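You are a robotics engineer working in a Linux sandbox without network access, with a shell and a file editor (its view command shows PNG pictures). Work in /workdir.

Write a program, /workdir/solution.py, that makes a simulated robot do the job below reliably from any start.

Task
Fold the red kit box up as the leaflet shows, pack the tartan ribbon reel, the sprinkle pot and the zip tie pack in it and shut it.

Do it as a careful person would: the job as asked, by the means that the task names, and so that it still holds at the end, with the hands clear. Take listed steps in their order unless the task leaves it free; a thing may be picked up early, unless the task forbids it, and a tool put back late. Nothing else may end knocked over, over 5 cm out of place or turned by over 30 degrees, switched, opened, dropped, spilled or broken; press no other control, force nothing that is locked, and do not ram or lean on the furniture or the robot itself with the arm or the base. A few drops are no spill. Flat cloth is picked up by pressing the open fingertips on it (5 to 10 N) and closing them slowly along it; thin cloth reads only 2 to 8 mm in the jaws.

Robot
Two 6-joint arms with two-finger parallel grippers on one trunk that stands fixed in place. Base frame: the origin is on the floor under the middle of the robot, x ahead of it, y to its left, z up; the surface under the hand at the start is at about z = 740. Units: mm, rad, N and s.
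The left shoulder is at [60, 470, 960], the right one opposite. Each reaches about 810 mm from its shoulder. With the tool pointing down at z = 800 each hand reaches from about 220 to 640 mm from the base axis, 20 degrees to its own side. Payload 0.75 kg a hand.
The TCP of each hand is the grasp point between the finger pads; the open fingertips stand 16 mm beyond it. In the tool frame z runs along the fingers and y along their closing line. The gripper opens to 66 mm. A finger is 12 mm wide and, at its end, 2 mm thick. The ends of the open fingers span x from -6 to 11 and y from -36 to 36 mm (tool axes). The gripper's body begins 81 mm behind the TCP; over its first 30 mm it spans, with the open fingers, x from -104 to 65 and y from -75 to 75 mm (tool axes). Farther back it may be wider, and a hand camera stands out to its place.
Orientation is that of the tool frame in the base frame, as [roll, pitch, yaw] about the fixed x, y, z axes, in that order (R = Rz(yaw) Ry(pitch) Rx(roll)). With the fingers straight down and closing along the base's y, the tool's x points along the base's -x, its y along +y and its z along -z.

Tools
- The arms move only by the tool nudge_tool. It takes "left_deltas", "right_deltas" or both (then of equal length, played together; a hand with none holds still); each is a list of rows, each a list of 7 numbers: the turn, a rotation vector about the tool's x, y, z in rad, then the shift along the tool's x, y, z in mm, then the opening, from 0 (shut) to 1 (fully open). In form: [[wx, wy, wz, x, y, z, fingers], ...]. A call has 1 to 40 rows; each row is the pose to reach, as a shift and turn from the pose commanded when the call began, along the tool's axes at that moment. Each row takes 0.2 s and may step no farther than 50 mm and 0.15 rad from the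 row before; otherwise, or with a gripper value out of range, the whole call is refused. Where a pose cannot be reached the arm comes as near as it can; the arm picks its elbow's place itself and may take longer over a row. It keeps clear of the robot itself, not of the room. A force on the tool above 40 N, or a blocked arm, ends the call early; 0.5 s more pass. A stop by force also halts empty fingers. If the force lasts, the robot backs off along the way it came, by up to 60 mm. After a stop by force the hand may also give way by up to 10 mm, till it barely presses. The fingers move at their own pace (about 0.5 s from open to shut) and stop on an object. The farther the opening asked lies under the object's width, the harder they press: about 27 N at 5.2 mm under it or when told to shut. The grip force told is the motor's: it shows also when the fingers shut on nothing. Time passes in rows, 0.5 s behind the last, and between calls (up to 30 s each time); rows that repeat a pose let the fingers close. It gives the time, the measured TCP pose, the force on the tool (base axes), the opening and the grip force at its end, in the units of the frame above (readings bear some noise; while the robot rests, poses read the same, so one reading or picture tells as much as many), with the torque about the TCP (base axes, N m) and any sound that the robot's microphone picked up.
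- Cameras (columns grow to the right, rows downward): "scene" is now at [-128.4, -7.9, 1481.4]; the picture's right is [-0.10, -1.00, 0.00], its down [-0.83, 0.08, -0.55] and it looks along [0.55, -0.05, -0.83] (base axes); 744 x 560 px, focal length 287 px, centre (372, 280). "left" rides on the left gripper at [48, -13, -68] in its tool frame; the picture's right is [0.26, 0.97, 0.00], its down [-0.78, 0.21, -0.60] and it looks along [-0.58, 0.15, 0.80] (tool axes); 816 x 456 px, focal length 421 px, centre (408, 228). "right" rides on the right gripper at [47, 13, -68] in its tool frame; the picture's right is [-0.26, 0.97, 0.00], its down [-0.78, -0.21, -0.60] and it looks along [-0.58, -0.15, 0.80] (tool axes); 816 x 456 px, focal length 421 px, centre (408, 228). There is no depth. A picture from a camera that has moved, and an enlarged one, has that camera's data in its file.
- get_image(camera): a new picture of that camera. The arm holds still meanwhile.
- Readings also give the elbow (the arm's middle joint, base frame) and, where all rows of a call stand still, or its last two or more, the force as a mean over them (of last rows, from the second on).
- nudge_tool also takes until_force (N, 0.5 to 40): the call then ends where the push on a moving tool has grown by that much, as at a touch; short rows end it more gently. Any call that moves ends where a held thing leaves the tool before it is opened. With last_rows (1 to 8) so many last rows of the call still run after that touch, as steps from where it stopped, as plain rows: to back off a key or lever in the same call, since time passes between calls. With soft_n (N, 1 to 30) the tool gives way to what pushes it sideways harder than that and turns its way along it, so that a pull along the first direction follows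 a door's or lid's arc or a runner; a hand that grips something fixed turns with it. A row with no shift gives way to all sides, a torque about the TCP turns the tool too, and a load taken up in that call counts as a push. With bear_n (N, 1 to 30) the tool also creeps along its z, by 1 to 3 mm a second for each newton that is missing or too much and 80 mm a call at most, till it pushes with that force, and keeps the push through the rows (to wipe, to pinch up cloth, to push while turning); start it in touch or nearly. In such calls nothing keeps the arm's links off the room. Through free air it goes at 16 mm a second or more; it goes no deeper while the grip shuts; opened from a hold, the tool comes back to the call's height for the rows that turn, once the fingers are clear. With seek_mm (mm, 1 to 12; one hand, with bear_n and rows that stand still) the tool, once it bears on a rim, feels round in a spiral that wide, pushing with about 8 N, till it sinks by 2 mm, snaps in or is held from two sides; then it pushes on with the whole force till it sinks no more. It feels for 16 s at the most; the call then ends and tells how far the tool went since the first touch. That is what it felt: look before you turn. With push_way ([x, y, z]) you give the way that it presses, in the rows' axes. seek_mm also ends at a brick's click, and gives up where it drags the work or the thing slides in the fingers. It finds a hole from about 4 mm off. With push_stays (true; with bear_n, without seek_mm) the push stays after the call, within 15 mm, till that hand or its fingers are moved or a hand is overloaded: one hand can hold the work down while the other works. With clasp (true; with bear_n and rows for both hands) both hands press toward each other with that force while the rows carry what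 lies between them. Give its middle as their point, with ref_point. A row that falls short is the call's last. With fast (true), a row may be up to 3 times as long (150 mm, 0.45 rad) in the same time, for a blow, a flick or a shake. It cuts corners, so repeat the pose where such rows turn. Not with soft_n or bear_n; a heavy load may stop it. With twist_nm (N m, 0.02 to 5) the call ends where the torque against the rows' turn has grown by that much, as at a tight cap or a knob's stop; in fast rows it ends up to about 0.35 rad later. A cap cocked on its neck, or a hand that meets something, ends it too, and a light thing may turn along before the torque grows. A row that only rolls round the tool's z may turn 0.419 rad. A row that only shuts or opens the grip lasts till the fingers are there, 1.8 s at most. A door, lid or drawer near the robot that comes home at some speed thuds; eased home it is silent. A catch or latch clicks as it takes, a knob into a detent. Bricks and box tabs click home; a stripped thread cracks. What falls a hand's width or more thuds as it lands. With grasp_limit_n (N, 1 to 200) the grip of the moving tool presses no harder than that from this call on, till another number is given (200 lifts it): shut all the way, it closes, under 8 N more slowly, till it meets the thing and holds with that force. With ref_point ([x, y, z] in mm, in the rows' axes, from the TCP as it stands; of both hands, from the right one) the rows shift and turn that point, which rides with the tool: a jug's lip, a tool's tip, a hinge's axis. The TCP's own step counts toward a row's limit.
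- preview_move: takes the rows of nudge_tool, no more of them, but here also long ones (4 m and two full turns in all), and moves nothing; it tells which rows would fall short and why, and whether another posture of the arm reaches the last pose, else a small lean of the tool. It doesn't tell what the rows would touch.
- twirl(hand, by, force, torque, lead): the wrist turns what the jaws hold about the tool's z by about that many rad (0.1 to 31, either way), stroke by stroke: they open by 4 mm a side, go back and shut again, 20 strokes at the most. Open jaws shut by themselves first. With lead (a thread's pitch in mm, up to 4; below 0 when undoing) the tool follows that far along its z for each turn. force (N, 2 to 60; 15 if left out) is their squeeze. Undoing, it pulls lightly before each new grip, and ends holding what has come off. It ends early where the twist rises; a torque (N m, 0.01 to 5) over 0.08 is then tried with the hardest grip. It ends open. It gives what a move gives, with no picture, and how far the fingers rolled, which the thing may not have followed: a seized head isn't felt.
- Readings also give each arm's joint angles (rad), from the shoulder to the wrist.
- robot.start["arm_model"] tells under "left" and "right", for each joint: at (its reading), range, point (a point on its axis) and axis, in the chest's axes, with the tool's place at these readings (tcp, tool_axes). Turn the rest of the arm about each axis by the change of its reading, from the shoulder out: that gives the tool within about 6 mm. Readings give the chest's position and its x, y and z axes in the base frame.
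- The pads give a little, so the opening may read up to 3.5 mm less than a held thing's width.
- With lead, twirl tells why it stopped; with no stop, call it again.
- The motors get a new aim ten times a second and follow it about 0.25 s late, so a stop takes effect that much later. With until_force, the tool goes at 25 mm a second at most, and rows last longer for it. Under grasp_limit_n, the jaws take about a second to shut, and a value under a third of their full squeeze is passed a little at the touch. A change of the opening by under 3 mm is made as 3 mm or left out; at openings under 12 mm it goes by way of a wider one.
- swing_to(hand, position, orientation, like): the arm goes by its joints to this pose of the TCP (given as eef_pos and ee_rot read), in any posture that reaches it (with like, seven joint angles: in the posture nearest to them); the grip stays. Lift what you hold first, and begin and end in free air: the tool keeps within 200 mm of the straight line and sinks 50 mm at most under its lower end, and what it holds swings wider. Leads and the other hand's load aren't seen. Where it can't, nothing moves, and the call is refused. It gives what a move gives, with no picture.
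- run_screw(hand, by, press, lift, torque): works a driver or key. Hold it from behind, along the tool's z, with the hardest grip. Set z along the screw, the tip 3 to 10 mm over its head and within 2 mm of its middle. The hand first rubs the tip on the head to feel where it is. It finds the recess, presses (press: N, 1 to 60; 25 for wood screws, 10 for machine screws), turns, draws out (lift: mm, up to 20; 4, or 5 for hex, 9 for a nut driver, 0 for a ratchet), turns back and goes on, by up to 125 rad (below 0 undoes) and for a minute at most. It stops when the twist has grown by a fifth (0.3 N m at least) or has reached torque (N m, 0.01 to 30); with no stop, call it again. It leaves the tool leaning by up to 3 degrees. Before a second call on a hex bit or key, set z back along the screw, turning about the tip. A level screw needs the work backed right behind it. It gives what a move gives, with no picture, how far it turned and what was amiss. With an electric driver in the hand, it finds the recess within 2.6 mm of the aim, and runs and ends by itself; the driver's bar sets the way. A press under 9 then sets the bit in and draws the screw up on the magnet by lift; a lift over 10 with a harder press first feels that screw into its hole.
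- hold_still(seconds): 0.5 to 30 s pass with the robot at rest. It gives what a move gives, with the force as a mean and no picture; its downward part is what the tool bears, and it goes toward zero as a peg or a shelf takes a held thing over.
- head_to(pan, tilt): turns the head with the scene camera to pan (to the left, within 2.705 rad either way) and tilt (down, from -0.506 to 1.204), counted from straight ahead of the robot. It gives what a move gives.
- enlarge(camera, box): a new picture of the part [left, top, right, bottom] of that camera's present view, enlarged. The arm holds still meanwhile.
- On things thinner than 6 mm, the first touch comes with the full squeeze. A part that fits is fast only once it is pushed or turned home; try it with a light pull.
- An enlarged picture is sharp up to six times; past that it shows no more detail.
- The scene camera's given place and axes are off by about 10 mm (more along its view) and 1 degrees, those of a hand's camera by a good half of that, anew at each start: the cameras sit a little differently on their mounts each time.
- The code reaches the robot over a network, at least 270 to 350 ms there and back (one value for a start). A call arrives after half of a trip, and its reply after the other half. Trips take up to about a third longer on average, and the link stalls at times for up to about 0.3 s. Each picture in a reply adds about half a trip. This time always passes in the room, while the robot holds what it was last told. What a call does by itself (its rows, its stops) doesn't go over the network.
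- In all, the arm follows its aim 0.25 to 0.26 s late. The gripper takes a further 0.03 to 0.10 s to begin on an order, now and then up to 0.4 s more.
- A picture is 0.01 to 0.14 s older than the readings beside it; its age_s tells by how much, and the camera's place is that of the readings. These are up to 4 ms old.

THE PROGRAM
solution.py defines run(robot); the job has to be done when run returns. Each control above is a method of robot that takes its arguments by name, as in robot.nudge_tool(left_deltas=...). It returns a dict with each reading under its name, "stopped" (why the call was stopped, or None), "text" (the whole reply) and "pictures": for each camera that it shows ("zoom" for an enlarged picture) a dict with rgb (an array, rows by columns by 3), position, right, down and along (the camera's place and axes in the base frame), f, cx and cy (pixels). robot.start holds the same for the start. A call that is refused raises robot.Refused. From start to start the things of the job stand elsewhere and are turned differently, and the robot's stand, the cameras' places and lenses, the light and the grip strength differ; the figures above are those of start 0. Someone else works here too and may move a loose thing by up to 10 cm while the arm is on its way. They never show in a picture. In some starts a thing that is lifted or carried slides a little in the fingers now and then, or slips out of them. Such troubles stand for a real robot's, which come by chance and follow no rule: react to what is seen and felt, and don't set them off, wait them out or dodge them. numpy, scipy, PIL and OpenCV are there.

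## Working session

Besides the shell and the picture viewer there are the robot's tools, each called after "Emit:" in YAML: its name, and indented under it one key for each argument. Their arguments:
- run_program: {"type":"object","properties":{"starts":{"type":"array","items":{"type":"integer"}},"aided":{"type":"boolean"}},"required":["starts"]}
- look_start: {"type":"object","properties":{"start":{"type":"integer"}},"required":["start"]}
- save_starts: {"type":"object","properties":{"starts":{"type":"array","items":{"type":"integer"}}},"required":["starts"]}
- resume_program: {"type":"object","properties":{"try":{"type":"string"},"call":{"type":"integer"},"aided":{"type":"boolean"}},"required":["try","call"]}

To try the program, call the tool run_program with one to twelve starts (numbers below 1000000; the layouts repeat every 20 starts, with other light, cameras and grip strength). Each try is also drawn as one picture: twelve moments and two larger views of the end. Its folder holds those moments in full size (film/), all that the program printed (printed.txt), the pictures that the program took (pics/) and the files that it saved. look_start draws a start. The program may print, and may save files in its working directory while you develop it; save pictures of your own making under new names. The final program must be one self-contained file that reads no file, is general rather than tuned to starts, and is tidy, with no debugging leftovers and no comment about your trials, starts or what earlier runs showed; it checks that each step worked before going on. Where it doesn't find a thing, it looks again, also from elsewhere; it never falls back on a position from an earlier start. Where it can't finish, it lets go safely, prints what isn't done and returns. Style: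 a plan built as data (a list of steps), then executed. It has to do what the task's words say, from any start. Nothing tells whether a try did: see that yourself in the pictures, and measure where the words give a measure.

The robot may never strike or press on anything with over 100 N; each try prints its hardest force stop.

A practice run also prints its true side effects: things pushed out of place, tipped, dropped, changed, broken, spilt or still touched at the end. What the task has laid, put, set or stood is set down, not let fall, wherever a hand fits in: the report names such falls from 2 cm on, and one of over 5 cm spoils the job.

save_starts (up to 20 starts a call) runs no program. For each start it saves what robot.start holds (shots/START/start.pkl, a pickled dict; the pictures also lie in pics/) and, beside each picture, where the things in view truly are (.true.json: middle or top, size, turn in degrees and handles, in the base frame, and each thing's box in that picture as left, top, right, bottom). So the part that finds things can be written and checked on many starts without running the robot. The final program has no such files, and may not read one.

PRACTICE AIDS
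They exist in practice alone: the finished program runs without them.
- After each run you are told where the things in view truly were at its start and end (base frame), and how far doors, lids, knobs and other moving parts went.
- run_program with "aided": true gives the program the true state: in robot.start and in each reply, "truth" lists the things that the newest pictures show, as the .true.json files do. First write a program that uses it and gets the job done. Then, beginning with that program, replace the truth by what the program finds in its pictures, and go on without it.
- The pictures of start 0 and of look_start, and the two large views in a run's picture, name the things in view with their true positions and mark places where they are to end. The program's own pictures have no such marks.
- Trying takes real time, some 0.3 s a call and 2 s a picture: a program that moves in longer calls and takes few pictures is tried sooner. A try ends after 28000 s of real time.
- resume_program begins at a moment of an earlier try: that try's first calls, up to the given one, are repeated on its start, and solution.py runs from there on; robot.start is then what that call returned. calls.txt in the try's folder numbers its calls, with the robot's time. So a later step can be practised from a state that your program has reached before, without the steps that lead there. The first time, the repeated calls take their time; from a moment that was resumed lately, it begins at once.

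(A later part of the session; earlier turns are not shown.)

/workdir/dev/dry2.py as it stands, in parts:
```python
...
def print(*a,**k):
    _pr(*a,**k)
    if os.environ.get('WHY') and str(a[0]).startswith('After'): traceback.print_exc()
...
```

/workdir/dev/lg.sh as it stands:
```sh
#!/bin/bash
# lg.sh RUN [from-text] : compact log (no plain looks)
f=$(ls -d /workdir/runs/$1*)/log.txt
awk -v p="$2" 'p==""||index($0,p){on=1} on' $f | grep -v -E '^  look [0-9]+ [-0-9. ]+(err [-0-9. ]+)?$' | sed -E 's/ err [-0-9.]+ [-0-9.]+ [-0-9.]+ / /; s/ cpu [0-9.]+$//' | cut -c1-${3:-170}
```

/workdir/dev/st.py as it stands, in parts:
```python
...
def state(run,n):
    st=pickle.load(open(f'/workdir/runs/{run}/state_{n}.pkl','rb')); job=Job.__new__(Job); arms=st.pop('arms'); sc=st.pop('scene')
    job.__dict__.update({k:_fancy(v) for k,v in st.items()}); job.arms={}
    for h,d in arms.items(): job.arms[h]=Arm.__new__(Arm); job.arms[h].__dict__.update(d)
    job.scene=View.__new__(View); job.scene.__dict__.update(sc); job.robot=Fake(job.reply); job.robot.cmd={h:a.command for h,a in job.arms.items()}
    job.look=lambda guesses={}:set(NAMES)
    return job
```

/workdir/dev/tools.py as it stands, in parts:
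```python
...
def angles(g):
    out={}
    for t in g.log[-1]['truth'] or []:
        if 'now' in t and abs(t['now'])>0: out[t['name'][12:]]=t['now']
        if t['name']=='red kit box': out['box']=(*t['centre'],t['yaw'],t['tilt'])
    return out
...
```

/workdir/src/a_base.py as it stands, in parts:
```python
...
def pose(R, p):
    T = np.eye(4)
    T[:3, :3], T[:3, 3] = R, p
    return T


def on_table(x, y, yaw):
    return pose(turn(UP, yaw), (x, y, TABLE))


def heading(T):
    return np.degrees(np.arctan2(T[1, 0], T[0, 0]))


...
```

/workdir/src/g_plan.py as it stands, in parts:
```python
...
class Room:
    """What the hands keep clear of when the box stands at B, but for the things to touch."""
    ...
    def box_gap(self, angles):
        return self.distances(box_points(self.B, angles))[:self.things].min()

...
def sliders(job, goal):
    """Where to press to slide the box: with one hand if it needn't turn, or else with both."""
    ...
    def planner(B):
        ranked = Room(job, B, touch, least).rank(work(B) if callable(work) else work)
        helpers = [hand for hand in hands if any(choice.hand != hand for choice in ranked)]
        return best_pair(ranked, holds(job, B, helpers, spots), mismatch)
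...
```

Emit:
run_program:
  starts: [67,70,71,73,75,76,77,78,68,79]
  aided: true

```text
start 67: the program ran to its end; ended at 1083 s after 368 calls; force stops 0; side effects: none; picture: runs/077_start67/film.png
truly, at the start (base frame, mm): red kit box middle [400.0, -136.0, 741.0], turned -180.0 degrees; tartan ribbon reel middle [294.0, 230.0, 756.0], turned -84.0 degrees; red kit box inside top [400.0, -137.0, 743.0], turned -180.0 degrees; sprinkle pot middle [378.0, 239.0, 757.0], turned -84.0 degrees; zip tie pack middle [463.0, 249.0, 754.0], turned -84.0 degrees; red kit box right side middle [278.0, -136.0, 741.0], turned to 0.0 degrees (shut 90.0, open 0.0); trims tray middle [383.0, 240.0, 746.0], turned -84.0 degrees; red kit box right front ear middle [278.0, -9.0, 741.0], turned to -0.0 degrees (shut 90.0, open 0.0); red kit box front wall middle [400.0, -8.0, 741.0], turned to -0.0 degrees (shut 90.0, open 0.0); red kit box wall top middle [399.0, 20.0, 741.0], turned to -0.0 degrees (shut 90.0, open 0.0); red kit box inner wall middle [399.0, 49.0, 741.0], turned to 0.0 degrees (shut 90.0, open 0.0); red kit box right back ear middle [278.0, -263.0, 741.0], turned to 0.0 degrees (shut 90.0, open 0.0); red kit box back wall middle [400.0, -263.0, 741.0], turned to -0.0 degrees (shut 90.0, open 0.0); red kit box left side middle [522.0, -135.0, 741.0], turned to 0.0 degrees (shut 90.0, open 0.0); red kit box left front ear middle [522.0, -8.0, 741.0], turned to -0.0 degrees (shut 90.0, open 0.0); towel middle [480.0, 433.0, 761.0], its own corners [[614.0, 447.0, 742.0], [541.0, 495.0, 741.0], [345.0, 369.0, 763.0], [471.0, 448.0, 783.0]], 21% lying open
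truly, at the end (base frame, mm): red kit box middle [337.0, -73.0, 741.0], turned -180.0 degrees; tartan ribbon reel middle [360.0, -93.0, 755.0], turned -40.0 degrees; zip tie pack middle [295.0, -74.0, 753.0], turned -90.0 degrees; towel middle [480.0, 433.0, 761.0], its own corners [[614.0, 447.0, 742.0], [541.0, 495.0, 741.0], [345.0, 369.0, 763.0], [471.0, 448.0, 783.0]], 21% lying open; red t-shirt middle [524.0, -703.0, 772.0], its own corners (two of the hem, then the upper outer ends) [[520.0, -624.0, 741.0], [528.0, -696.0, 741.0], [426.0, -752.0, 741.0], [601.0, -648.0, 741.0]], the middle of its top edge [501.0, -787.0, 745.0], 21% lying open; trims tray middle [383.0, 240.0, 746.0], turned -84.0 degrees
truly, parts that move: red kit box right side turns from 90 (shut) to 0 (open) degrees: 0 at the start, 0 to 160.1 on the way, 91.4 at the end; red kit box right front ear turns from 90 (shut) to 0 (open) degrees: -0 at the start, -71.5 to 119.9 on the way, 89.6 at the end; red kit box front wall turns from 90 (shut) to 0 (open) degrees: -0 at the start, -0 to 90.5 on the way, 89.5 at the end; red kit box wall top turns from 90 (shut) to 0 (open) degrees: -0 at the start, -0 to 86.9 on the way, 86.4 at the end; red kit box inner wall turns from 90 (shut) to 0 (open) degrees: 0 at the start, -1.6 to 111 on the way, 92.8 at the end; red kit box right back ear turns from 90 (shut) to 0 (open) degrees: 0 at the start, -71.9 to 138.8 on the way, 89.5 at the end; red kit box back wall turns from 90 (shut) to 0 (open) degrees: -0 at the start, -0 to 90.6 on the way, 87.6 at the end; red kit box left side turns from 90 (shut) to 0 (open) degrees: 0 at the start, 0 to 162.3 on the way, 90 at the end

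start 70: the program ran to its end; ended at 1082 s after 368 calls; force stops 0; side effects: none; picture: runs/077_start70/film.png
truly, at the start (base frame, mm): red kit box middle [380.0, -127.0, 741.0], turned 178.0 degrees; tartan ribbon reel middle [304.0, 261.0, 756.0], turned -92.0 degrees; red kit box inside top [380.0, -129.0, 743.0], turned 178.0 degrees; sprinkle pot middle [389.0, 258.0, 757.0], turned -92.0 degrees; zip tie pack middle [474.0, 254.0, 754.0], turned -92.0 degrees; trims tray middle [394.0, 258.0, 746.0], turned -92.0 degrees; red kit box front wall middle [386.0, 0.0, 741.0], turned to -0.0 degrees (shut 90.0, open 0.0); red kit box wall top middle [387.0, 29.0, 741.0], turned to -0.0 degrees (shut 90.0, open 0.0); red kit box right front ear middle [264.0, 6.0, 741.0], turned to -0.0 degrees (shut 90.0, open 0.0); red kit box right side middle [258.0, -122.0, 741.0], turned to 0.0 degrees (shut 90.0, open 0.0); red kit box inner wall middle [388.0, 57.0, 741.0], turned to 0.0 degrees (shut 90.0, open 0.0); towel middle [480.0, 433.0, 761.0], its own corners [[614.0, 448.0, 742.0], [541.0, 495.0, 741.0], [345.0, 369.0, 763.0], [470.0, 448.0, 783.0]], 21% lying open; red kit box left front ear middle [507.0, -5.0, 741.0], turned to -0.0 degrees (shut 90.0, open 0.0); red kit box left side middle [502.0, -132.0, 741.0], turned to 0.0 degrees (shut 90.0, open 0.0); red kit box back wall middle [375.0, -254.0, 741.0], turned to -0.0 degrees (shut 90.0, open 0.0); red kit box right back ear middle [253.0, -249.0, 741.0], turned to 0.0 degrees (shut 90.0, open 0.0)
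truly, at the end (base frame, mm): red kit box middle [342.0, -68.0, 741.0], turned -179.0 degrees; tartan ribbon reel middle [375.0, -88.0, 755.0], turned -174.0 degrees; zip tie pack middle [301.0, -66.0, 753.0], turned -89.0 degrees; towel middle [480.0, 433.0, 761.0], its own corners [[614.0, 448.0, 742.0], [541.0, 495.0, 741.0], [345.0, 369.0, 763.0], [470.0, 448.0, 783.0]], 21% lying open; red t-shirt middle [525.0, -703.0, 772.0], its own corners (two of the hem, then the upper outer ends) [[520.0, -624.0, 741.0], [528.0, -696.0, 741.0], [426.0, -752.0, 741.0], [602.0, -648.0, 741.0]], the middle of its top edge [502.0, -787.0, 745.0], 21% lying open; trims tray middle [394.0, 258.0, 746.0], turned -92.0 degrees
truly, parts that move: red kit box front wall turns from 90 (shut) to 0 (open) degrees: -0 at the start, -0 to 90.5 on the way, 89.4 at the end; red kit box wall top turns from 90 (shut) to 0 (open) degrees: -0 at the start, -0.1 to 93.4 on the way, 90.2 at the end; red kit box right front ear turns from 90 (shut) to 0 (open) degrees: -0 at the start, -51 to 137 on the way, 89.6 at the end; red kit box right side turns from 90 (shut) to 0 (open) degrees: 0 at the start, 0 to 153.9 on the way, 90.4 at the end; red kit box inner wall turns from 90 (shut) to 0 (open) degrees: 0 at the start, -0.3 to 111.1 on the way, 89.1 at the end; red kit box left front ear turns from 90 (shut) to 0 (open) degrees: -0 at the start, -77.5 to 99.2 on the way, 89.6 at the end; red kit box left side turns from 90 (shut) to 0 (open) degrees: 0 at the start, 0 to 161.9 on the way, 89.7 at the end; red kit box back wall turns from 90 (shut) to 0 (open) degrees: -0 at the start, -0.1 to 90.6 on the way, 87.6 at the end
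After trying to fold the right side: the box cannot be made out.

start 71: the program ran to its end; ended at 1015 s after 344 calls; force stops 0; side effects: none; picture: runs/077_start71/film.png
truly, at the start (base frame, mm): red kit box middle [304.0, -124.0, 741.0], turned 161.0 degrees; tartan ribbon reel middle [292.0, 197.0, 756.0], turned -96.0 degrees; red kit box inside top [304.0, -125.0, 743.0], turned 161.0 degrees; sprinkle pot middle [376.0, 188.0, 757.0], turned -96.0 degrees; zip tie pack middle [461.0, 179.0, 754.0], turned -96.0 degrees; red kit box front wall middle [347.0, -4.0, 741.0], turned to -0.0 degrees (shut 90.0, open 0.0); towel middle [430.0, 383.0, 761.0], its own corners [[564.0, 398.0, 742.0], [491.0, 445.0, 741.0], [295.0, 319.0, 763.0], [420.0, 398.0, 783.0]], 21% lying open; red kit box wall top middle [356.0, 23.0, 741.0], turned to -0.0 degrees (shut 90.0, open 0.0); trims tray middle [381.0, 188.0, 746.0], turned -96.0 degrees; red kit box left side middle [420.0, -164.0, 741.0], turned to 0.0 degrees (shut 90.0, open 0.0); red kit box left front ear middle [462.0, -44.0, 741.0], turned to -0.0 degrees (shut 90.0, open 0.0); red kit box inner wall middle [366.0, 50.0, 741.0], turned to 0.0 degrees (shut 90.0, open 0.0); red kit box right side middle [189.0, -83.0, 741.0], turned to 0.0 degrees (shut 90.0, open 0.0); red kit box right front ear middle [232.0, 37.0, 741.0], turned to -0.0 degrees (shut 90.0, open 0.0); red kit box back wall middle [262.0, -244.0, 741.0], turned to -0.0 degrees (shut 90.0, open 0.0); red kit box left back ear middle [377.0, -284.0, 741.0], turned to 0.0 degrees (shut 90.0, open 0.0)
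truly, at the end (base frame, mm): red kit box middle [363.0, -88.0, 741.0], turned 179.0 degrees; tartan ribbon reel middle [391.0, -110.0, 755.0], turned -46.0 degrees; zip tie pack middle [319.0, -85.0, 753.0], turned -91.0 degrees; towel middle [430.0, 383.0, 761.0], its own corners [[564.0, 398.0, 742.0], [491.0, 445.0, 741.0], [295.0, 319.0, 763.0], [420.0, 398.0, 783.0]], 21% lying open; red t-shirt middle [475.0, -753.0, 772.0], its own corners (two of the hem, then the upper outer ends) [[470.0, -674.0, 741.0], [478.0, -746.0, 741.0], [376.0, -802.0, 741.0], [552.0, -698.0, 741.0]], the middle of its top edge [452.0, -837.0, 745.0], 21% lying open; trims tray middle [381.0, 188.0, 746.0], turned -96.0 degrees; red kit box back wall middle [361.0, -191.0, 767.0], turned to 87.6 degrees (shut 90.0, open 0.0); red kit box right back ear middle [294.0, -186.0, 766.0], turned to 89.5 degrees (shut 90.0, open 0.0)
truly, parts that move: red kit box front wall turns from 90 (shut) to 0 (open) degrees: -0 at the start, -0 to 90.5 on the way, 89.4 at the end; red kit box wall top turns from 90 (shut) to 0 (open) degrees: -0 at the start, -0.1 to 93.3 on the way, 88.8 at the end; red kit box left side turns from 90 (shut) to 0 (open) degrees: 0 at the start, 0 to 162.6 on the way, 90.1 at the end; red kit box left front ear turns from 90 (shut) to 0 (open) degrees: -0 at the start, -78.8 to 99.8 on the way, 89.6 at the end; red kit box inner wall turns from 90 (shut) to 0 (open) degrees: 0 at the start, -1.5 to 109.3 on the way, 90.4 at the end; red kit box right side turns from 90 (shut) to 0 (open) degrees: 0 at the start, 0 to 159.9 on the way, 91.1 at the end; red kit box right front ear turns from 90 (shut) to 0 (open) degrees: -0 at the start, -70.8 to 136.3 on the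 way, 89.6 at the end; red kit box back wall turns from 90 (shut) to 0 (open) degrees: -0 at the start, -0 to 90.5 on the way, 87.6 at the end

start 73: the program ran to its end; ended at 1165 s after 398 calls; force stops 0; side effects: none; picture: runs/077_start73/film.png
truly, at the start (base frame, mm): red kit box middle [331.0, -87.0, 741.0], turned 160.0 degrees; tartan ribbon reel middle [303.0, 220.0, 756.0], turned -89.0 degrees; red kit box inside top [330.0, -88.0, 743.0], turned 160.0 degrees; sprinkle pot middle [388.0, 221.0, 757.0], turned -89.0 degrees; zip tie pack middle [473.0, 223.0, 754.0], turned -89.0 degrees; trims tray middle [393.0, 222.0, 746.0], turned -89.0 degrees; red kit box right side middle [216.0, -45.0, 741.0], turned to 0.0 degrees (shut 90.0, open 0.0); red kit box front wall middle [374.0, 33.0, 741.0], turned to -0.0 degrees (shut 90.0, open 0.0); red kit box back wall middle [288.0, -206.0, 741.0], turned to -0.0 degrees (shut 90.0, open 0.0); red kit box right front ear middle [259.0, 75.0, 741.0], turned to 0.0 degrees (shut 90.0, open 0.0); red kit box inner wall middle [393.0, 87.0, 741.0], turned to -0.0 degrees (shut 90.0, open 0.0); red kit box wall top middle [384.0, 60.0, 741.0], turned to -0.0 degrees (shut 90.0, open 0.0); red kit box left side middle [446.0, -128.0, 741.0], turned to 0.0 degrees (shut 90.0, open 0.0); towel middle [480.0, 433.0, 761.0], its own corners [[614.0, 447.0, 742.0], [541.0, 495.0, 741.0], [345.0, 369.0, 763.0], [471.0, 448.0, 783.0]], 21% lying open; red kit box left front ear middle [489.0, -8.0, 741.0], turned to -0.0 degrees (shut 90.0, open 0.0); red kit box left back ear middle [403.0, -247.0, 741.0], turned to 0.0 degrees (shut 90.0, open 0.0)
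truly, at the end (base frame, mm): red kit box middle [337.0, -64.0, 741.0], turned -178.0 degrees; tartan ribbon reel middle [369.0, -84.0, 755.0], turned -165.0 degrees; zip tie pack middle [294.0, -65.0, 753.0], turned -88.0 degrees; towel middle [480.0, 433.0, 761.0], its own corners [[614.0, 447.0, 742.0], [541.0, 495.0, 741.0], [345.0, 369.0, 763.0], [471.0, 448.0, 783.0]], 21% lying open; red t-shirt middle [524.0, -703.0, 772.0], its own corners (two of the hem, then the upper outer ends) [[520.0, -624.0, 741.0], [528.0, -696.0, 741.0], [426.0, -752.0, 741.0], [601.0, -648.0, 741.0]], the middle of its top edge [501.0, -787.0, 745.0], 21% lying open; trims tray middle [393.0, 222.0, 746.0], turned -89.0 degrees
truly, parts that move: red kit box right side turns from 90 (shut) to 0 (open) degrees: 0 at the start, 0 to 160.2 on the way, 90.2 at the end; red kit box front wall turns from 90 (shut) to 0 (open) degrees: -0 at the start, -0 to 90.5 on the way, 89.5 at the end; red kit box back wall turns from 90 (shut) to 0 (open) degrees: -0 at the start, -0.1 to 90.6 on the way, 87.6 at the end; red kit box right front ear turns from 90 (shut) to 0 (open) degrees: 0 at the start, -71.8 to 121.2 on the way, 89.6 at the end; red kit box inner wall turns from 90 (shut) to 0 (open) degrees: -0 at the start, -1.5 to 110.9 on the way, 93.6 at the end; red kit box wall top turns from 90 (shut) to 0 (open) degrees: -0 at the start, -0.1 to 93.5 on the way, 85.6 at the end; red kit box left side turns from 90 (shut) to 0 (open) degrees: 0 at the start, 0 to 162.2 on the way, 90.4 at the end; red kit box left front ear turns from 90 (shut) to 0 (open) degrees: -0 at the start, -78 to 100.4 on the way, 89.6 at the end

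start 75: the program ran to its end; ended at 1079 s after 365 calls; force stops 0; side effects: none; picture: runs/077_start75/film.png
truly, at the start (base frame, mm): red kit box middle [375.0, -118.0, 741.0], turned -165.0 degrees; tartan ribbon reel middle [300.0, 203.0, 756.0], turned -95.0 degrees; red kit box inside top [376.0, -119.0, 743.0], turned -165.0 degrees; sprinkle pot middle [385.0, 196.0, 757.0], turned -95.0 degrees; zip tie pack middle [470.0, 189.0, 754.0], turned -95.0 degrees; red kit box front wall middle [342.0, 5.0, 741.0], turned to -0.0 degrees (shut 90.0, open 0.0); red kit box right side middle [257.0, -149.0, 741.0], turned to 0.0 degrees (shut 90.0, open 0.0); red kit box wall top middle [335.0, 33.0, 741.0], turned to -0.0 degrees (shut 90.0, open 0.0); red kit box right front ear middle [224.0, -26.0, 741.0], turned to -0.0 degrees (shut 90.0, open 0.0); red kit box inner wall middle [328.0, 61.0, 741.0], turned to 0.0 degrees (shut 90.0, open 0.0); red kit box left side middle [493.0, -86.0, 741.0], turned to 0.0 degrees (shut 90.0, open 0.0); red kit box back wall middle [408.0, -241.0, 741.0], turned to -0.0 degrees (shut 90.0, open 0.0); red kit box left front ear middle [460.0, 37.0, 741.0], turned to -0.0 degrees (shut 90.0, open 0.0); red kit box right back ear middle [290.0, -272.0, 741.0], turned to 0.0 degrees (shut 90.0, open 0.0); trims tray middle [390.0, 196.0, 746.0], turned -95.0 degrees; red kit box left back ear middle [526.0, -209.0, 741.0], turned to 0.0 degrees (shut 90.0, open 0.0)
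truly, at the end (base frame, mm): red kit box middle [362.0, -90.0, 741.0], turned -178.0 degrees; zip tie pack middle [319.0, -92.0, 753.0], turned -88.0 degrees; towel middle [430.0, 383.0, 761.0], its own corners [[564.0, 397.0, 742.0], [491.0, 445.0, 741.0], [295.0, 319.0, 763.0], [421.0, 398.0, 783.0]], 21% lying open; red t-shirt middle [474.0, -753.0, 772.0], its own corners (two of the hem, then the upper outer ends) [[470.0, -674.0, 741.0], [478.0, -746.0, 741.0], [376.0, -802.0, 741.0], [551.0, -698.0, 741.0]], the middle of its top edge [451.0, -837.0, 745.0], 21% lying open; trims tray middle [390.0, 196.0, 746.0], turned -95.0 degrees; red kit box back wall middle [366.0, -193.0, 767.0], turned to 87.6 degrees (shut 90.0, open 0.0); red kit box right back ear middle [298.0, -191.0, 767.0], turned to 89.5 degrees (shut 90.0, open 0.0)
truly, parts that move: red kit box front wall turns from 90 (shut) to 0 (open) degrees: -0 at the start, -0 to 90.5 on the way, 89.5 at the end; red kit box right side turns from 90 (shut) to 0 (open) degrees: 0 at the start, 0 to 152.8 on the way, 89.9 at the end; red kit box wall top turns from 90 (shut) to 0 (open) degrees: -0 at the start, -0.1 to 92.9 on the way, 89.7 at the end; red kit box right front ear turns from 90 (shut) to 0 (open) degrees: -0 at the start, -47.2 to 148.3 on the way, 89.6 at the end; red kit box inner wall turns from 90 (shut) to 0 (open) degrees: 0 at the start, -1.5 to 109.6 on the way, 89.8 at the end; red kit box left side turns from 90 (shut) to 0 (open) degrees: 0 at the start, 0 to 162.7 on the way, 90.6 at the end; red kit box back wall turns from 90 (shut) to 0 (open) degrees: -0 at the start, -0.1 to 90.5 on the way, 87.6 at the end; red kit box left front ear turns from 90 (shut) to 0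 (open) degrees: -0 at the start, -78.8 to 127.9 on the way, 89.6 at the end

start 76: the program ran to its end; ended at 1072 s after 373 calls; force stops 0; side effects: none; picture: runs/077_start76/film.png
truly, at the start (base frame, mm): red kit box middle [358.0, -46.0, 741.0], turned 155.0 degrees; tartan ribbon reel middle [575.0, 268.0, 756.0], turned 82.0 degrees; red kit box inside top [357.0, -47.0, 743.0], turned 155.0 degrees; sprinkle pot middle [491.0, 280.0, 757.0], turned 82.0 degrees; zip tie pack middle [407.0, 292.0, 754.0], turned 82.0 degrees; red kit box right side middle [247.0, 6.0, 741.0], turned to 0.0 degrees (shut 90.0, open 0.0); red kit box back wall middle [304.0, -161.0, 741.0], turned to -0.0 degrees (shut 90.0, open 0.0); red kit box left side middle [468.0, -97.0, 741.0], turned to 0.0 degrees (shut 90.0, open 0.0); red kit box front wall middle [411.0, 70.0, 741.0], turned to -0.0 degrees (shut 90.0, open 0.0); red kit box wall top middle [424.0, 96.0, 741.0], turned to -0.0 degrees (shut 90.0, open 0.0); red kit box left back ear middle [415.0, -212.0, 741.0], turned to 0.0 degrees (shut 90.0, open 0.0); red kit box right front ear middle [301.0, 122.0, 741.0], turned to -0.0 degrees (shut 90.0, open 0.0); red kit box left front ear middle [522.0, 18.0, 741.0], turned to -0.0 degrees (shut 90.0, open 0.0); red kit box inner wall middle [436.0, 122.0, 741.0], turned to 0.0 degrees (shut 90.0, open 0.0); trims tray middle [486.0, 281.0, 746.0], turned 82.0 degrees; red kit box lid middle [252.0, -272.0, 741.0], turned to -0.0 degrees (shut 90.0, open 0.0)
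truly, at the end (base frame, mm): red kit box middle [333.0, -69.0, 741.0], turned -178.0 degrees; tartan ribbon reel middle [363.0, -91.0, 755.0], turned 17.0 degrees; zip tie pack middle [291.0, -71.0, 753.0], turned 91.0 degrees; towel middle [480.0, 483.0, 761.0], its own corners [[614.0, 497.0, 742.0], [541.0, 545.0, 741.0], [345.0, 419.0, 763.0], [471.0, 498.0, 783.0]], 21% lying open; red t-shirt middle [524.0, -653.0, 772.0], its own corners (two of the hem, then the upper outer ends) [[520.0, -574.0, 741.0], [528.0, -646.0, 741.0], [426.0, -702.0, 741.0], [601.0, -598.0, 741.0]], the middle of its top edge [501.0, -737.0, 745.0], 21% lying open; trims tray middle [486.0, 281.0, 746.0], turned 82.0 degrees
truly, parts that move: red kit box right side turns from 90 (shut) to 0 (open) degrees: 0 at the start, 0 to 159.8 on the way, 90.3 at the end; red kit box back wall turns from 90 (shut) to 0 (open) degrees: -0 at the start, -0.1 to 90.6 on the way, 87.6 at the end; red kit box left side turns from 90 (shut) to 0 (open) degrees: 0 at the start, 0 to 162.3 on the way, 90.5 at the end; red kit box front wall turns from 90 (shut) to 0 (open) degrees: -0 at the start, -0 to 90.5 on the way, 89.4 at the end; red kit box wall top turns from 90 (shut) to 0 (open) degrees: -0 at the start, -0.1 to 93.8 on the way, 89.3 at the end; red kit box left back ear turns from 90 (shut) to 0 (open) degrees: 0 at the start, -78.6 to 137.6 on the way, 89.5 at the end; red kit box right front ear turns from 90 (shut) to 0 (open) degrees: -0 at the start, -70.5 to 121.7 on the way, 89.6 at the end; red kit box left front ear turns from 90 (shut) to 0 (open) degrees: -0 at the start, -78.5 to 112.9 on the way, 89.6 at the end

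start 77: the program ran to its end; ended at 1136 s after 387 calls; force stops 0; side effects: none; picture: runs/077_start77/film.png
truly, at the start (base frame, mm): red kit box middle [292.0, -130.0, 741.0], turned 151.0 degrees; tartan ribbon reel middle [514.0, 184.0, 756.0], turned 89.0 degrees; red kit box inside top [291.0, -131.0, 743.0], turned 151.0 degrees; sprinkle pot middle [429.0, 185.0, 757.0], turned 89.0 degrees; zip tie pack middle [344.0, 186.0, 754.0], turned 89.0 degrees; red kit box front wall middle [355.0, -19.0, 741.0], turned to -0.0 degrees (shut 90.0, open 0.0); red kit box left side middle [399.0, -190.0, 741.0], turned to -0.0 degrees (shut 90.0, open 0.0); red kit box wall top middle [369.0, 6.0, 741.0], turned to -0.0 degrees (shut 90.0, open 0.0); red kit box left front ear middle [461.0, -78.0, 741.0], turned to -0.0 degrees (shut 90.0, open 0.0); red kit box right side middle [186.0, -70.0, 741.0], turned to 0.0 degrees (shut 90.0, open 0.0); red kit box inner wall middle [383.0, 31.0, 741.0], turned to -0.0 degrees (shut 90.0, open 0.0); red kit box back wall middle [230.0, -240.0, 741.0], turned to -0.0 degrees (shut 90.0, open 0.0); red kit box right front ear middle [248.0, 41.0, 741.0], turned to 0.0 degrees (shut 90.0, open 0.0); red kit box left back ear middle [336.0, -300.0, 741.0], turned to 0.0 degrees (shut 90.0, open 0.0); trims tray middle [424.0, 185.0, 746.0], turned 89.0 degrees; leaflet middle [641.0, -155.0, 873.0], turned -75.0 degrees
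truly, at the end (base frame, mm): red kit box middle [360.0, -94.0, 741.0], turned 179.0 degrees; zip tie pack middle [318.0, -92.0, 753.0], turned 88.0 degrees; towel middle [430.0, 383.0, 761.0], its own corners [[564.0, 398.0, 742.0], [491.0, 445.0, 741.0], [295.0, 319.0, 763.0], [420.0, 398.0, 783.0]], 21% lying open; red t-shirt middle [475.0, -753.0, 772.0], its own corners (two of the hem, then the upper outer ends) [[470.0, -674.0, 741.0], [478.0, -746.0, 741.0], [376.0, -802.0, 741.0], [552.0, -698.0, 741.0]], the middle of its top edge [452.0, -837.0, 745.0], 21% lying open; trims tray middle [424.0, 185.0, 746.0], turned 89.0 degrees; red kit box back wall middle [357.0, -197.0, 767.0], turned to 87.6 degrees (shut 90.0, open 0.0); red kit box right back ear middle [290.0, -191.0, 767.0], turned to 89.5 degrees (shut 90.0, open 0.0)
truly, parts that move: red kit box front wall turns from 90 (shut) to 0 (open) degrees: -0 at the start, -0.1 to 90.5 on the way, 89.5 at the end; red kit box left side turns from 90 (shut) to 0 (open) degrees: -0 at the start, -0 to 162.3 on the way, 91.5 at the end; red kit box wall top turns from 90 (shut) to 0 (open) degrees: -0 at the start, -0.1 to 93.4 on the way, 88.8 at the end; red kit box left front ear turns from 90 (shut) to 0 (open) degrees: -0 at the start, -78.6 to 100 on the way, 89.6 at the end; red kit box right side turns from 90 (shut) to 0 (open) degrees: 0 at the start, 0 to 157 on the way, 90.5 at the end; red kit box inner wall turns from 90 (shut) to 0 (open) degrees: -0 at the start, -0.9 to 110.5 on the way, 90.6 at the end; red kit box back wall turns from 90 (shut) to 0 (open) degrees: -0 at the start, -0 to 90.5 on the way, 87.6 at the end; red kit box right front ear turns from 90 (shut) to 0 (open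) degrees: 0 at the start, -61.4 to 120.3 on the way, 89.6 at the end

start 78: the program ran to its end; ended at 1164 s after 398 calls; force stops 1, the hardest at 40 N; side effects: none; picture: runs/077_start78/film.png
truly, at the start (base frame, mm): red kit box middle [416.0, -93.0, 741.0], turned 151.0 degrees; tartan ribbon reel middle [302.0, 284.0, 756.0], turned -82.0 degrees; red kit box inside top [415.0, -94.0, 743.0], turned 151.0 degrees; sprinkle pot middle [386.0, 296.0, 757.0], turned -82.0 degrees; zip tie pack middle [470.0, 309.0, 754.0], turned -82.0 degrees; red kit box right side middle [309.0, -33.0, 741.0], turned to 0.0 degrees (shut 90.0, open 0.0); red kit box right front ear middle [371.0, 78.0, 741.0], turned to -0.0 degrees (shut 90.0, open 0.0); towel middle [480.0, 483.0, 761.0], its own corners [[614.0, 498.0, 742.0], [541.0, 545.0, 741.0], [345.0, 419.0, 763.0], [470.0, 498.0, 783.0]], 21% lying open; red kit box right back ear middle [248.0, -144.0, 741.0], turned to 0.0 degrees (shut 90.0, open 0.0); trims tray middle [391.0, 297.0, 746.0], turned -82.0 degrees; red kit box front wall middle [478.0, 19.0, 741.0], turned to -0.0 degrees (shut 90.0, open 0.0); red kit box back wall middle [354.0, -204.0, 741.0], turned to -0.0 degrees (shut 90.0, open 0.0); red kit box wall top middle [492.0, 44.0, 741.0], turned to -0.0 degrees (shut 90.0, open 0.0); red kit box inner wall middle [505.0, 69.0, 741.0], turned to 0.0 degrees (shut 90.0, open 0.0); red kit box right lid wing middle [195.0, -259.0, 741.0], turned to 0.0 degrees (shut 90.0, open 0.0); red kit box left side middle [523.0, -152.0, 741.0], turned to 0.0 degrees (shut 90.0, open 0.0)
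truly, at the end (base frame, mm): red kit box middle [334.0, -69.0, 741.0], turned -179.0 degrees; tartan ribbon reel middle [365.0, -91.0, 755.0], turned -165.0 degrees; zip tie pack middle [291.0, -69.0, 753.0], turned -89.0 degrees; towel middle [480.0, 483.0, 761.0], its own corners [[614.0, 498.0, 742.0], [541.0, 545.0, 741.0], [345.0, 419.0, 763.0], [470.0, 498.0, 783.0]], 21% lying open; trims tray middle [391.0, 297.0, 746.0], turned -82.0 degrees; red t-shirt middle [525.0, -653.0, 772.0], its own corners (two of the hem, then the upper outer ends) [[520.0, -574.0, 741.0], [528.0, -646.0, 741.0], [426.0, -702.0, 741.0], [601.0, -598.0, 741.0]], the middle of its top edge [502.0, -737.0, 745.0], 21% lying open
truly, parts that move: red kit box right side turns from 90 (shut) to 0 (open) degrees: 0 at the start, 0 to 159.9 on the way, 91.1 at the end; red kit box right front ear turns from 90 (shut) to 0 (open) degrees: -0 at the start, -70.6 to 133.7 on the way, 89.6 at the end; red kit box right back ear turns from 90 (shut) to 0 (open) degrees: 0 at the start, -71 to 137.1 on the way, 89.5 at the end; red kit box front wall turns from 90 (shut) to 0 (open) degrees: -0 at the start, -0 to 90.5 on the way, 89.4 at the end; red kit box back wall turns from 90 (shut) to 0 (open) degrees: -0 at the start, -0 to 90.5 on the way, 87.7 at the end; red kit box wall top turns from 90 (shut) to 0 (open) degrees: -0 at the start, -0.1 to 90.3 on the way, 89.7 at the end; red kit box inner wall turns from 90 (shut) to 0 (open) degrees: 0 at the start, 0 to 109.9 on the way, 89.5 at the end; red kit box right lid wing turns from 90 (shut) to 0 (open) degrees: 0 at the start, 0 to 150.3 on the way, 89.7 at the end
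Trying to tuck the inner wall in: a move ended early (stopped in row 1 (right hand): the force on the tool passed its limit at 40 N (the readings are from after the stop); the commanded pose is now the measured one).

start 68: the program ran to its end; ended at 898 s after 315 calls; force stops 4, the hardest at 40 N; side effects: none; picture: runs/077_start68/film.png
truly, at the start (base frame, mm): red kit box middle [328.0, -245.0, 741.0], turned -177.0 degrees; tartan ribbon reel middle [508.0, 108.0, 756.0], turned 100.0 degrees; red kit box inside top [328.0, -247.0, 743.0], turned -177.0 degrees; sprinkle pot middle [424.0, 93.0, 757.0], turned 100.0 degrees; zip tie pack middle [340.0, 78.0, 754.0], turned 100.0 degrees; red kit box left side middle [450.0, -238.0, 741.0], turned to 0.0 degrees (shut 90.0, open 0.0); red kit box left back ear middle [456.0, -365.0, 741.0], turned to 0.0 degrees (shut 90.0, open 0.0); red kit box back wall middle [335.0, -372.0, 741.0], turned to -0.0 degrees (shut 90.0, open 0.0); leaflet middle [652.0, -277.0, 873.0], turned -84.0 degrees; red kit box left front ear middle [442.0, -111.0, 741.0], turned to -0.0 degrees (shut 90.0, open 0.0); trims tray middle [419.0, 92.0, 746.0], turned 100.0 degrees; red kit box front wall middle [321.0, -118.0, 741.0], turned to -0.0 degrees (shut 90.0, open 0.0); red kit box right side middle [206.0, -252.0, 741.0], turned to 0.0 degrees (shut 90.0, open 0.0); red kit box wall top middle [319.0, -89.0, 741.0], turned to -0.0 degrees (shut 90.0, open 0.0); red kit box left lid wing middle [453.0, -491.0, 741.0], turned to 0.0 degrees (shut 90.0, open 0.0); red kit box right back ear middle [213.0, -378.0, 741.0], turned to 0.0 degrees (shut 90.0, open 0.0)
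truly, at the end (base frame, mm): red kit box middle [310.0, -125.0, 742.0], turned -174.0 degrees; tartan ribbon reel middle [509.0, 128.0, 756.0], turned 86.0 degrees; red kit box inside top [310.0, -127.0, 743.0], turned -174.0 degrees; sprinkle pot middle [424.0, 132.0, 757.0], turned 87.0 degrees; zip tie pack middle [339.0, 135.0, 754.0], turned 87.0 degrees; red kit box lid flap middle [347.0, -490.0, 742.0], turned to 0.0 degrees (shut 90.0, open 0.0); red kit box lid middle [335.0, -373.0, 741.0], turned to 0.0 degrees (shut 90.0, open 0.0); towel middle [430.0, 285.0, 761.0], its own corners [[564.0, 298.0, 742.0], [491.0, 345.0, 741.0], [295.0, 219.0, 763.0], [420.0, 300.0, 783.0]], 21% lying open; red kit box right lid wing middle [224.0, -388.0, 742.0], turned to 0.0 degrees (shut 90.0, open 0.0); red kit box left lid wing middle [447.0, -365.0, 742.0], turned to 0.1 degrees (shut 90.0, open 0.0); red t-shirt middle [475.0, -853.0, 772.0], its own corners (two of the hem, then the upper outer ends) [[470.0, -774.0, 741.0], [478.0, -846.0, 741.0], [376.0, -902.0, 741.0], [552.0, -798.0, 741.0]], the middle of its top edge [452.0, -937.0, 745.0], 21% lying open; red kit box back wall middle [323.0, -251.0, 741.0], turned to -0.0 degrees (shut 90.0, open 0.0); red kit box right back ear middle [253.0, -232.0, 766.0], turned to 85.5 degrees (shut 90.0, open 0.0); red kit box left back ear middle [387.0, -218.0, 766.0], turned to 85.4 degrees (shut 90.0, open 0.0); trims tray middle [419.0, 133.0, 746.0], turned 86.0 degrees
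truly, parts that move: red kit box left side turns from 90 (shut) to 0 (open) degrees: 0 at the start, 0 to 162.7 on the way, 91.3 at the end; red kit box left back ear turns from 90 (shut) to 0 (open) degrees: 0 at the start, -78.8 to 136.6 on the way, 85.4 at the end; red kit box back wall turns from 90 (shut) to 0 (open) degrees: -0 at the start, -0.1 to -0 on the way, -0 at the end; red kit box left front ear turns from 90 (shut) to 0 (open) degrees: -0 at the start, -78.8 to 132.2 on the way, 88.4 at the end; red kit box front wall turns from 90 (shut) to 0 (open) degrees: -0 at the start, -0 to 90.8 on the way, 50.7 at the end; red kit box right side turns from 90 (shut) to 0 (open) degrees: 0 at the start, 0 to 156.5 on the way, 91.3 at the end; red kit box wall top turns from 90 (shut) to 0 (open) degrees: -0 at the start, -0.1 to 86.6 on the way, 49.5 at the end; red kit box left lid wing turns from 90 (shut) to 0 (open) degrees: 0 at the start, 0 to 0.1 on the way, 0.1 at the end
Trying to fold the right front ear: the hands find no postures for it.
Trying to fold the right front ear: the hands find no postures for it.
Trying to tuck the inner wall in: the hands find no postures for it.
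Trying to tuck the inner wall in: a move ended early (stopped in row 21 (left hand): the force on the tool passed its limit at 40 N (the readings are from after the stop); the commanded pose is now the measured one).
Trying to tuck the inner wall in: a move ended early (stopped in row 18 (left hand): the force on the tool passed its limit at 40 N (the readings are from after the stop); the commanded pose is now the measured one).
Trying to tuck the inner wall in: a move ended early (stopped in row 20 (left hand): the force on the tool passed its limit at 40 N (the readings are from after the stop); the commanded pose is now the measured one).
Trying to tuck the inner wall in: a move ended early (stopped in row 21 (left hand): the force on the tool passed its limit at 40 N (the readings are from after the stop); the commanded pose is now the measured one).
NOT DONE tuck the inner wall in

start 79: the program ran to its end; ended at 1309 s after 481 calls; force stops 6, the hardest at 43 N; side effects: none; picture: runs/077_start79/film.png
truly, at the start (base frame, mm): red kit box middle [439.0, -287.0, 741.0], turned 179.0 degrees; tartan ribbon reel middle [375.0, 73.0, 756.0], turned -87.0 degrees; red kit box inside top [439.0, -289.0, 743.0], turned 179.0 degrees; sprinkle pot middle [460.0, 77.0, 757.0], turned -87.0 degrees; zip tie pack middle [544.0, 81.0, 754.0], turned -87.0 degrees; trims tray middle [465.0, 77.0, 746.0], turned -87.0 degrees; red kit box inner wall middle [444.0, -102.0, 741.0], turned to 0.0 degrees (shut 90.0, open 0.0); red kit box wall top middle [443.0, -131.0, 741.0], turned to -0.0 degrees (shut 90.0, open 0.0); red kit box back wall middle [436.0, -414.0, 741.0], turned to -0.0 degrees (shut 90.0, open 0.0); red kit box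 right front ear middle [320.0, -156.0, 741.0], turned to -0.0 degrees (shut 90.0, open 0.0); red kit box right back ear middle [314.0, -411.0, 741.0], turned to 0.0 degrees (shut 90.0, open 0.0); red kit box right side middle [317.0, -284.0, 741.0], turned to 0.0 degrees (shut 90.0, open 0.0); red kit box front wall middle [442.0, -160.0, 741.0], turned to -0.0 degrees (shut 90.0, open 0.0); red kit box left back ear middle [558.0, -417.0, 741.0], turned to 0.0 degrees (shut 90.0, open 0.0); red kit box left side middle [561.0, -290.0, 741.0], turned to 0.0 degrees (shut 90.0, open 0.0); red kit box lid middle [433.0, -536.0, 741.0], turned to 0.0 degrees (shut 90.0, open 0.0)
truly, at the end (base frame, mm): red kit box middle [350.0, -45.0, 741.0], turned 174.0 degrees; tartan ribbon reel middle [381.0, -73.0, 755.0], turned -164.0 degrees; red kit box inside top [349.0, -47.0, 743.0], turned 174.0 degrees; sprinkle pot middle [379.0, -11.0, 756.0], turned -73.0 degrees; zip tie pack middle [306.0, -47.0, 753.0], turned -95.0 degrees; red kit box lid flap middle [326.0, -287.0, 954.0], turned to 50.5 degrees (shut 90.0, open 0.0); red kit box lid middle [331.0, -239.0, 853.0], turned to 17.8 degrees (shut 90.0, open 0.0); red kit box left lid wing middle [427.0, -234.0, 867.0], turned to 79.6 degrees (shut 90.0, open 0.0); towel middle [530.0, 284.0, 761.0], its own corners [[664.0, 298.0, 742.0], [591.0, 345.0, 741.0], [395.0, 219.0, 763.0], [521.0, 298.0, 783.0]], 21% lying open; red kit box right lid wing middle [240.0, -215.0, 868.0], turned to 89.4 degrees (shut 90.0, open 0.0); red t-shirt middle [575.0, -853.0, 772.0], its own corners (two of the hem, then the upper outer ends) [[570.0, -774.0, 741.0], [578.0, -846.0, 741.0], [476.0, -902.0, 741.0], [652.0,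 -798.0, 741.0]], the middle of its top edge [552.0, -937.0, 745.0], 21% lying open
truly, parts that move: red kit box inner wall turns from 90 (shut) to 0 (open) degrees: 0 at the start, -1.6 to 109.9 on the way, 88.3 at the end; red kit box wall top turns from 90 (shut) to 0 (open) degrees: -0 at the start, -0.1 to 96.8 on the way, 90.9 at the end; red kit box back wall turns from 90 (shut) to 0 (open) degrees: -0 at the start, -0.1 to 91.1 on the way, 74.2 at the end; red kit box right front ear turns from 90 (shut) to 0 (open) degrees: -0 at the start, -56.6 to 107.3 on the way, 89.6 at the end; red kit box right back ear turns from 90 (shut) to 0 (open) degrees: 0 at the start, -57.1 to 117.4 on the way, 88.7 at the end; red kit box right side turns from 90 (shut) to 0 (open) degrees: 0 at the start, 0 to 155.5 on the way, 90 at the end; red kit box front wall turns from 90 (shut) to 0 (open) degrees: -0 at the start, -0 to 90.5 on the way, 89.4 at the end; red kit box left back ear turns from 90 (shut) to 0 (open) degrees: 0 at the start, -78.8 to 153.3 on the way, 89.3 at the end
Trying to tuck the inner wall in: a move ended early (stopped in row 15 (left hand): the force on the tool passed its limit at 40 N (the readings are from after the stop); the commanded pose is now the measured one).
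Trying to shut the lid: a move ended early (stopped in row 19 (right hand): the force on the tool passed its limit at 40 N (the readings are from after the stop); the commanded pose is now the measured one).
Trying to shut the lid: a move ended early (stopped in row 11 (right hand): the force on the tool passed its limit at 43 N (the readings are from after the stop); the commanded pose is now the measured one).
Trying to shut the lid: a move ended early (stopped in row 11 (right hand): the force on the tool passed its limit at 40 N (the readings are from after the stop); the commanded pose is now the measured one).
Trying to shut the lid: a move ended early (stopped in row 11 (right hand): the force on the tool passed its limit at 40 N (the readings are from after the stop); the commanded pose is now the measured one).
Trying to shut the lid: a move ended early (stopped in row 13 (right hand): the force on the tool passed its limit at 40 N (the readings are from after the stop); the commanded pose is now the measured one).
NOT DONE shut the lid
```

```bash
cd /workdir
mkdir -p dev/keep && cp -r src dev/keep/src_077; dev/lg.sh 077_start68 "RIGHT SIDE" 170 | cut -c1-150 | awk '!/^  look/ || /=/' | head -70
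```

```text
FOLD THE RIGHT SIDE try 0 call 89 t 201
  slide 89 363 -251 180.5 -> 398 -234 180.5 ['r(0,30)']
  plan 99 r 1.4 (-80,-35,0,1) l 2.3 (-15,-120)
  look 101 400 -233 179.5 lfe=-46/-41
  look 119 408 -234 178.6 rs=94/94 rfe=-33/-33 rbe=-33/-33 lfe?-46/-28
FOLD THE RIGHT BACK EAR try 0 call 119 t 284
  plan 119 r 1.6 None l 3.6 (0,-130)
  look 129 408 -234 178.7 rs=91/91 rbe=87/86 lfe?-46/-28
FOLD THE RIGHT FRONT EAR try 0 call 129 t 319
  !! 129 Trying to fold the right front ear: the hands find no postures for it.
  look 136 406 -233 178.9 rs=91/91 rfe=-33/-33 lfe?-46/-30
FOLD THE RIGHT FRONT EAR try 1 call 136 t 357
  !! 136 Trying to fold the right front ear: the hands find no postures for it.
  look 139 407 -233 178.9 rs=91/91 rfe=-33/-33 lfe?-46/-30
FOLD THE RIGHT FRONT EAR try 2 call 139 t 383
  slide 139 407 -233 178.9 -> 355 -162 170.0 ['l(0,-130)', 'r(-55,230)']
  plan 151 l 5.8 None r 0.6 (0,55)
  look 161 356 -163 170.9 rs=91/91 rfe=90/90 lfe?-46/-36
FOLD THE LEFT BACK EAR try 0 call 161 t 453
  slide 161 356 -163 170.9 -> 370 -234 190.0 ['l(0,-130)', 'r(-55,230)']
  plan 174 r 2.0 None l 2.7 (-50,-130)
  look 184 371 -235 190.5 ls=93/92 lfe?-46/-36 lbe=86/86
FOLD THE LEFT FRONT EAR try 0 call 184 t 510
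  slide 184 371 -235 190.5 -> 385 -234 190.5 ['r(0,30)']
  plan 195 r 2.1 None l 5.0 (50,-130)
  look 205 386 -235 190.0 ls=93/92 lfe=95/92
RAISE THE FRONT WALL try 0 call 205 t 572
  slide 205 386 -235 190.0 -> 345 -246 180.0 ['l(55,-180)', 'r(-55,230)']
  plan 219 l 6.5 20 r 2.0 (20,65)
  look 228 349 -244 180.9 fw=-2/0 wt?0/3 lfe?95/84
  look 239 350 -244 180.9 fw=34/35 wt=11/8 lfe?95/84
TUCK THE INNER WALL IN try 0 call 239 t 666
  !! 239 Trying to tuck the inner wall in: the hands find no postures for it.
  look 244 349 -244 180.9 fw=33/35 wt?11/8 iw?0/1 lfe?95/84
TUCK THE INNER WALL IN try 1 call 244 t 681
  slide 244 349 -244 180.9 -> 300 -126 180.9 ['r(0,30)']
  plan 253 l 5.7 20 r 1.5 (20,65)
   # 261 ['stopped in row 21 (left hand): the force on the tool passed its limit at 40 N (the readings are from after the stop); the commanded pose is
  !! 261 Trying to tuck the inner wall in: a move ended early (stopped in row 21 (left hand): the force on the tool passed its limit at 40 N (the read
  look 268 302 -127 185.4 fw=53/50 wt?11/49 iw?0/11 lfe?95/88
TUCK THE INNER WALL IN try 2 call 268 t 746
  plan 268 l 5.6 20 r 1.5 (20,65)
   # 276 ['stopped in row 18 (left hand): the force on the tool passed its limit at 40 N (the readings are from after the stop); the commanded pose is
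  !! 276 Trying to tuck the inner wall in: a move ended early (stopped in row 18 (left hand): the force on the tool passed its limit at 40 N (the read
  look 283 305 -128 185.4 fw=53/50 wt?11/49 iw?0/16 lfe?95/88
TUCK THE INNER WALL IN try 3 call 283 t 795
  plan 283 l 5.8 20 r 1.5 (20,65)
   # 291 ['stopped in row 20 (left hand): the force on the tool passed its limit at 40 N (the readings are from after the stop); the commanded pose is
  !! 291 Trying to tuck the inner wall in: a move ended early (stopped in row 20 (left hand): the force on the tool passed its limit at 40 N (the read
  look 298 306 -127 185.5 fw=53/50 wt?11/49 iw?0/30 lfe?95/88
TUCK THE INNER WALL IN try 4 call 298 t 845
  plan 298 l 6.1 20 r 1.5 (20,65)
   # 306 ['stopped in row 21 (left hand): the force on the tool passed its limit at 40 N (the readings are from after the stop); the commanded pose is
  !! 306 Trying to tuck the inner wall in: a move ended early (stopped in row 21 (left hand): the force on the tool passed its limit at 40 N (the read
  look 313 308 -127 185.4 fw=54/51 wt?11/50 iw?0/30 lfe?95/88
  !! 313 NOT DONE tuck the inner wall in
END 315 t 898
```

View /workdir/runs/077_start68/film.png

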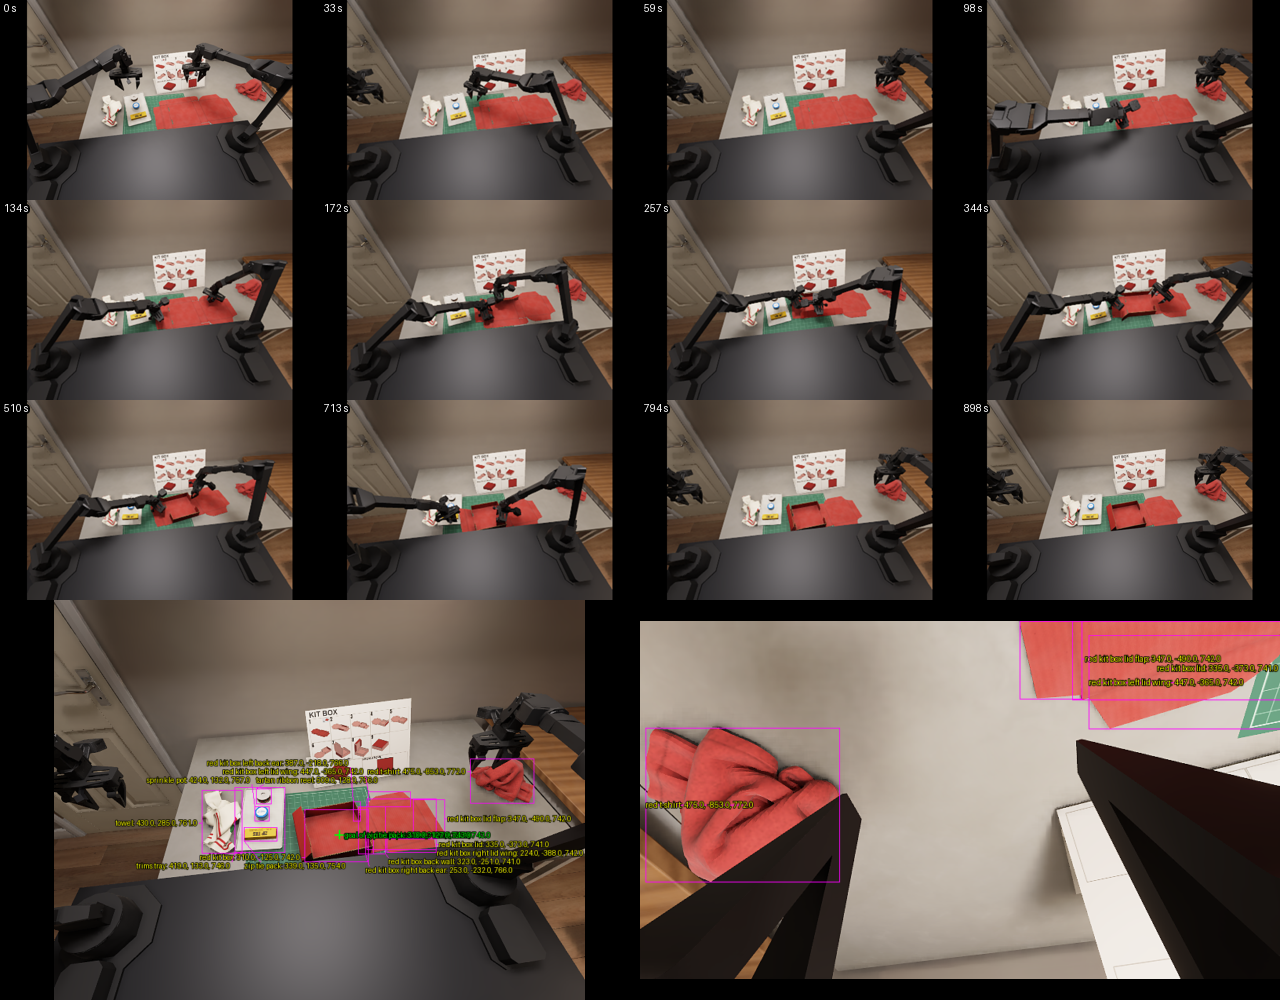

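```bash
cd /workdir && cat dev/st.py; cat > dev/arr_dbg.py <<'EOF'
import sys
exec(open('/workdir/dev/st.py').read())
job=state(sys.argv[1],int(sys.argv[2])); job.attempt=0
print({k:(np.round(v.pose[:2,3]).tolist(),round(heading(v.pose))) for k,v in job.things.items()}, {k:round(v) for k,v in job.angles.items() if abs(v)>1})
class E(Exception): pass
def arrange(job,home,planner,later={},**k):
    print('here',planner(job.box)[0],'clear %.0f'%Room(job,job.box).box_gap(job.angles))
    xs,ys,yaws=eval(sys.argv[4])
    for yaw in yaws:
        for y in ys:
            row=[]
            for x in xs:
                B=on_table(x,y,yaw); c=Room(job,B).box_gap(job.angles)
                p=planner(B) if c>0.5 else None
                row.append('%3.0f:%s'%(c,'   - ' if p is None else ' inf ' if p[0]==np.inf else '%s%4.1f'%(p[1].hand[0],p[0]))+('s' if p and p[0]<np.inf and sliders(job,B) else ' '))
            print(yaw,y,*row)
    raise E
try: eval(sys.argv[3])
except E: pass
EOF
python3 dev/arr_dbg.py 077_start68 129 "fold_ear(job,'right','front')" "((325,340,355,370,385,400),(-222,-234,-246),(160,170,180))"
```

```text
# exec this, then job=state('069_start19',59)
import sys; sys.argv=sys.argv[:1]
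exec(open('/workdir/dev/dry2.py').read().split("def look(")[0])
def _fancy(v):
    if isinstance(v,tuple) and len(v)==4 and isinstance(v[0],str): return Block(*v[1:])
    if isinstance(v,dict): return {k:_fancy(x) for k,x in v.items()}
    return v
xyh=lambda B:'%.0f,%.0f,%.0f'%(B[0,3],B[1,3],heading(B)%360)
def state(run,n):
    st=pickle.load(open(f'/workdir/runs/{run}/state_{n}.pkl','rb')); job=Job.__new__(Job); arms=st.pop('arms'); sc=st.pop('scene')
    job.__dict__.update({k:_fancy(v) for k,v in st.items()}); job.arms={}
    for h,d in arms.items(): job.arms[h]=Arm.__new__(Arm); job.arms[h].__dict__.update(d)
    job.scene=View.__new__(View); job.scene.__dict__.update(sc); job.robot=Fake(job.reply); job.robot.cmd={h:a.command for h,a in job.arms.items()}
    job.look=lambda guesses={}:set(NAMES)
    return jobTraceback (most recent call last):
  File "/workdir/dev/arr_dbg.py", line 3, in <module>
    job=state(sys.argv[1],int(sys.argv[2])); job.attempt=0
              ~~~~~~~~^^^
IndexError: list index out of range
```

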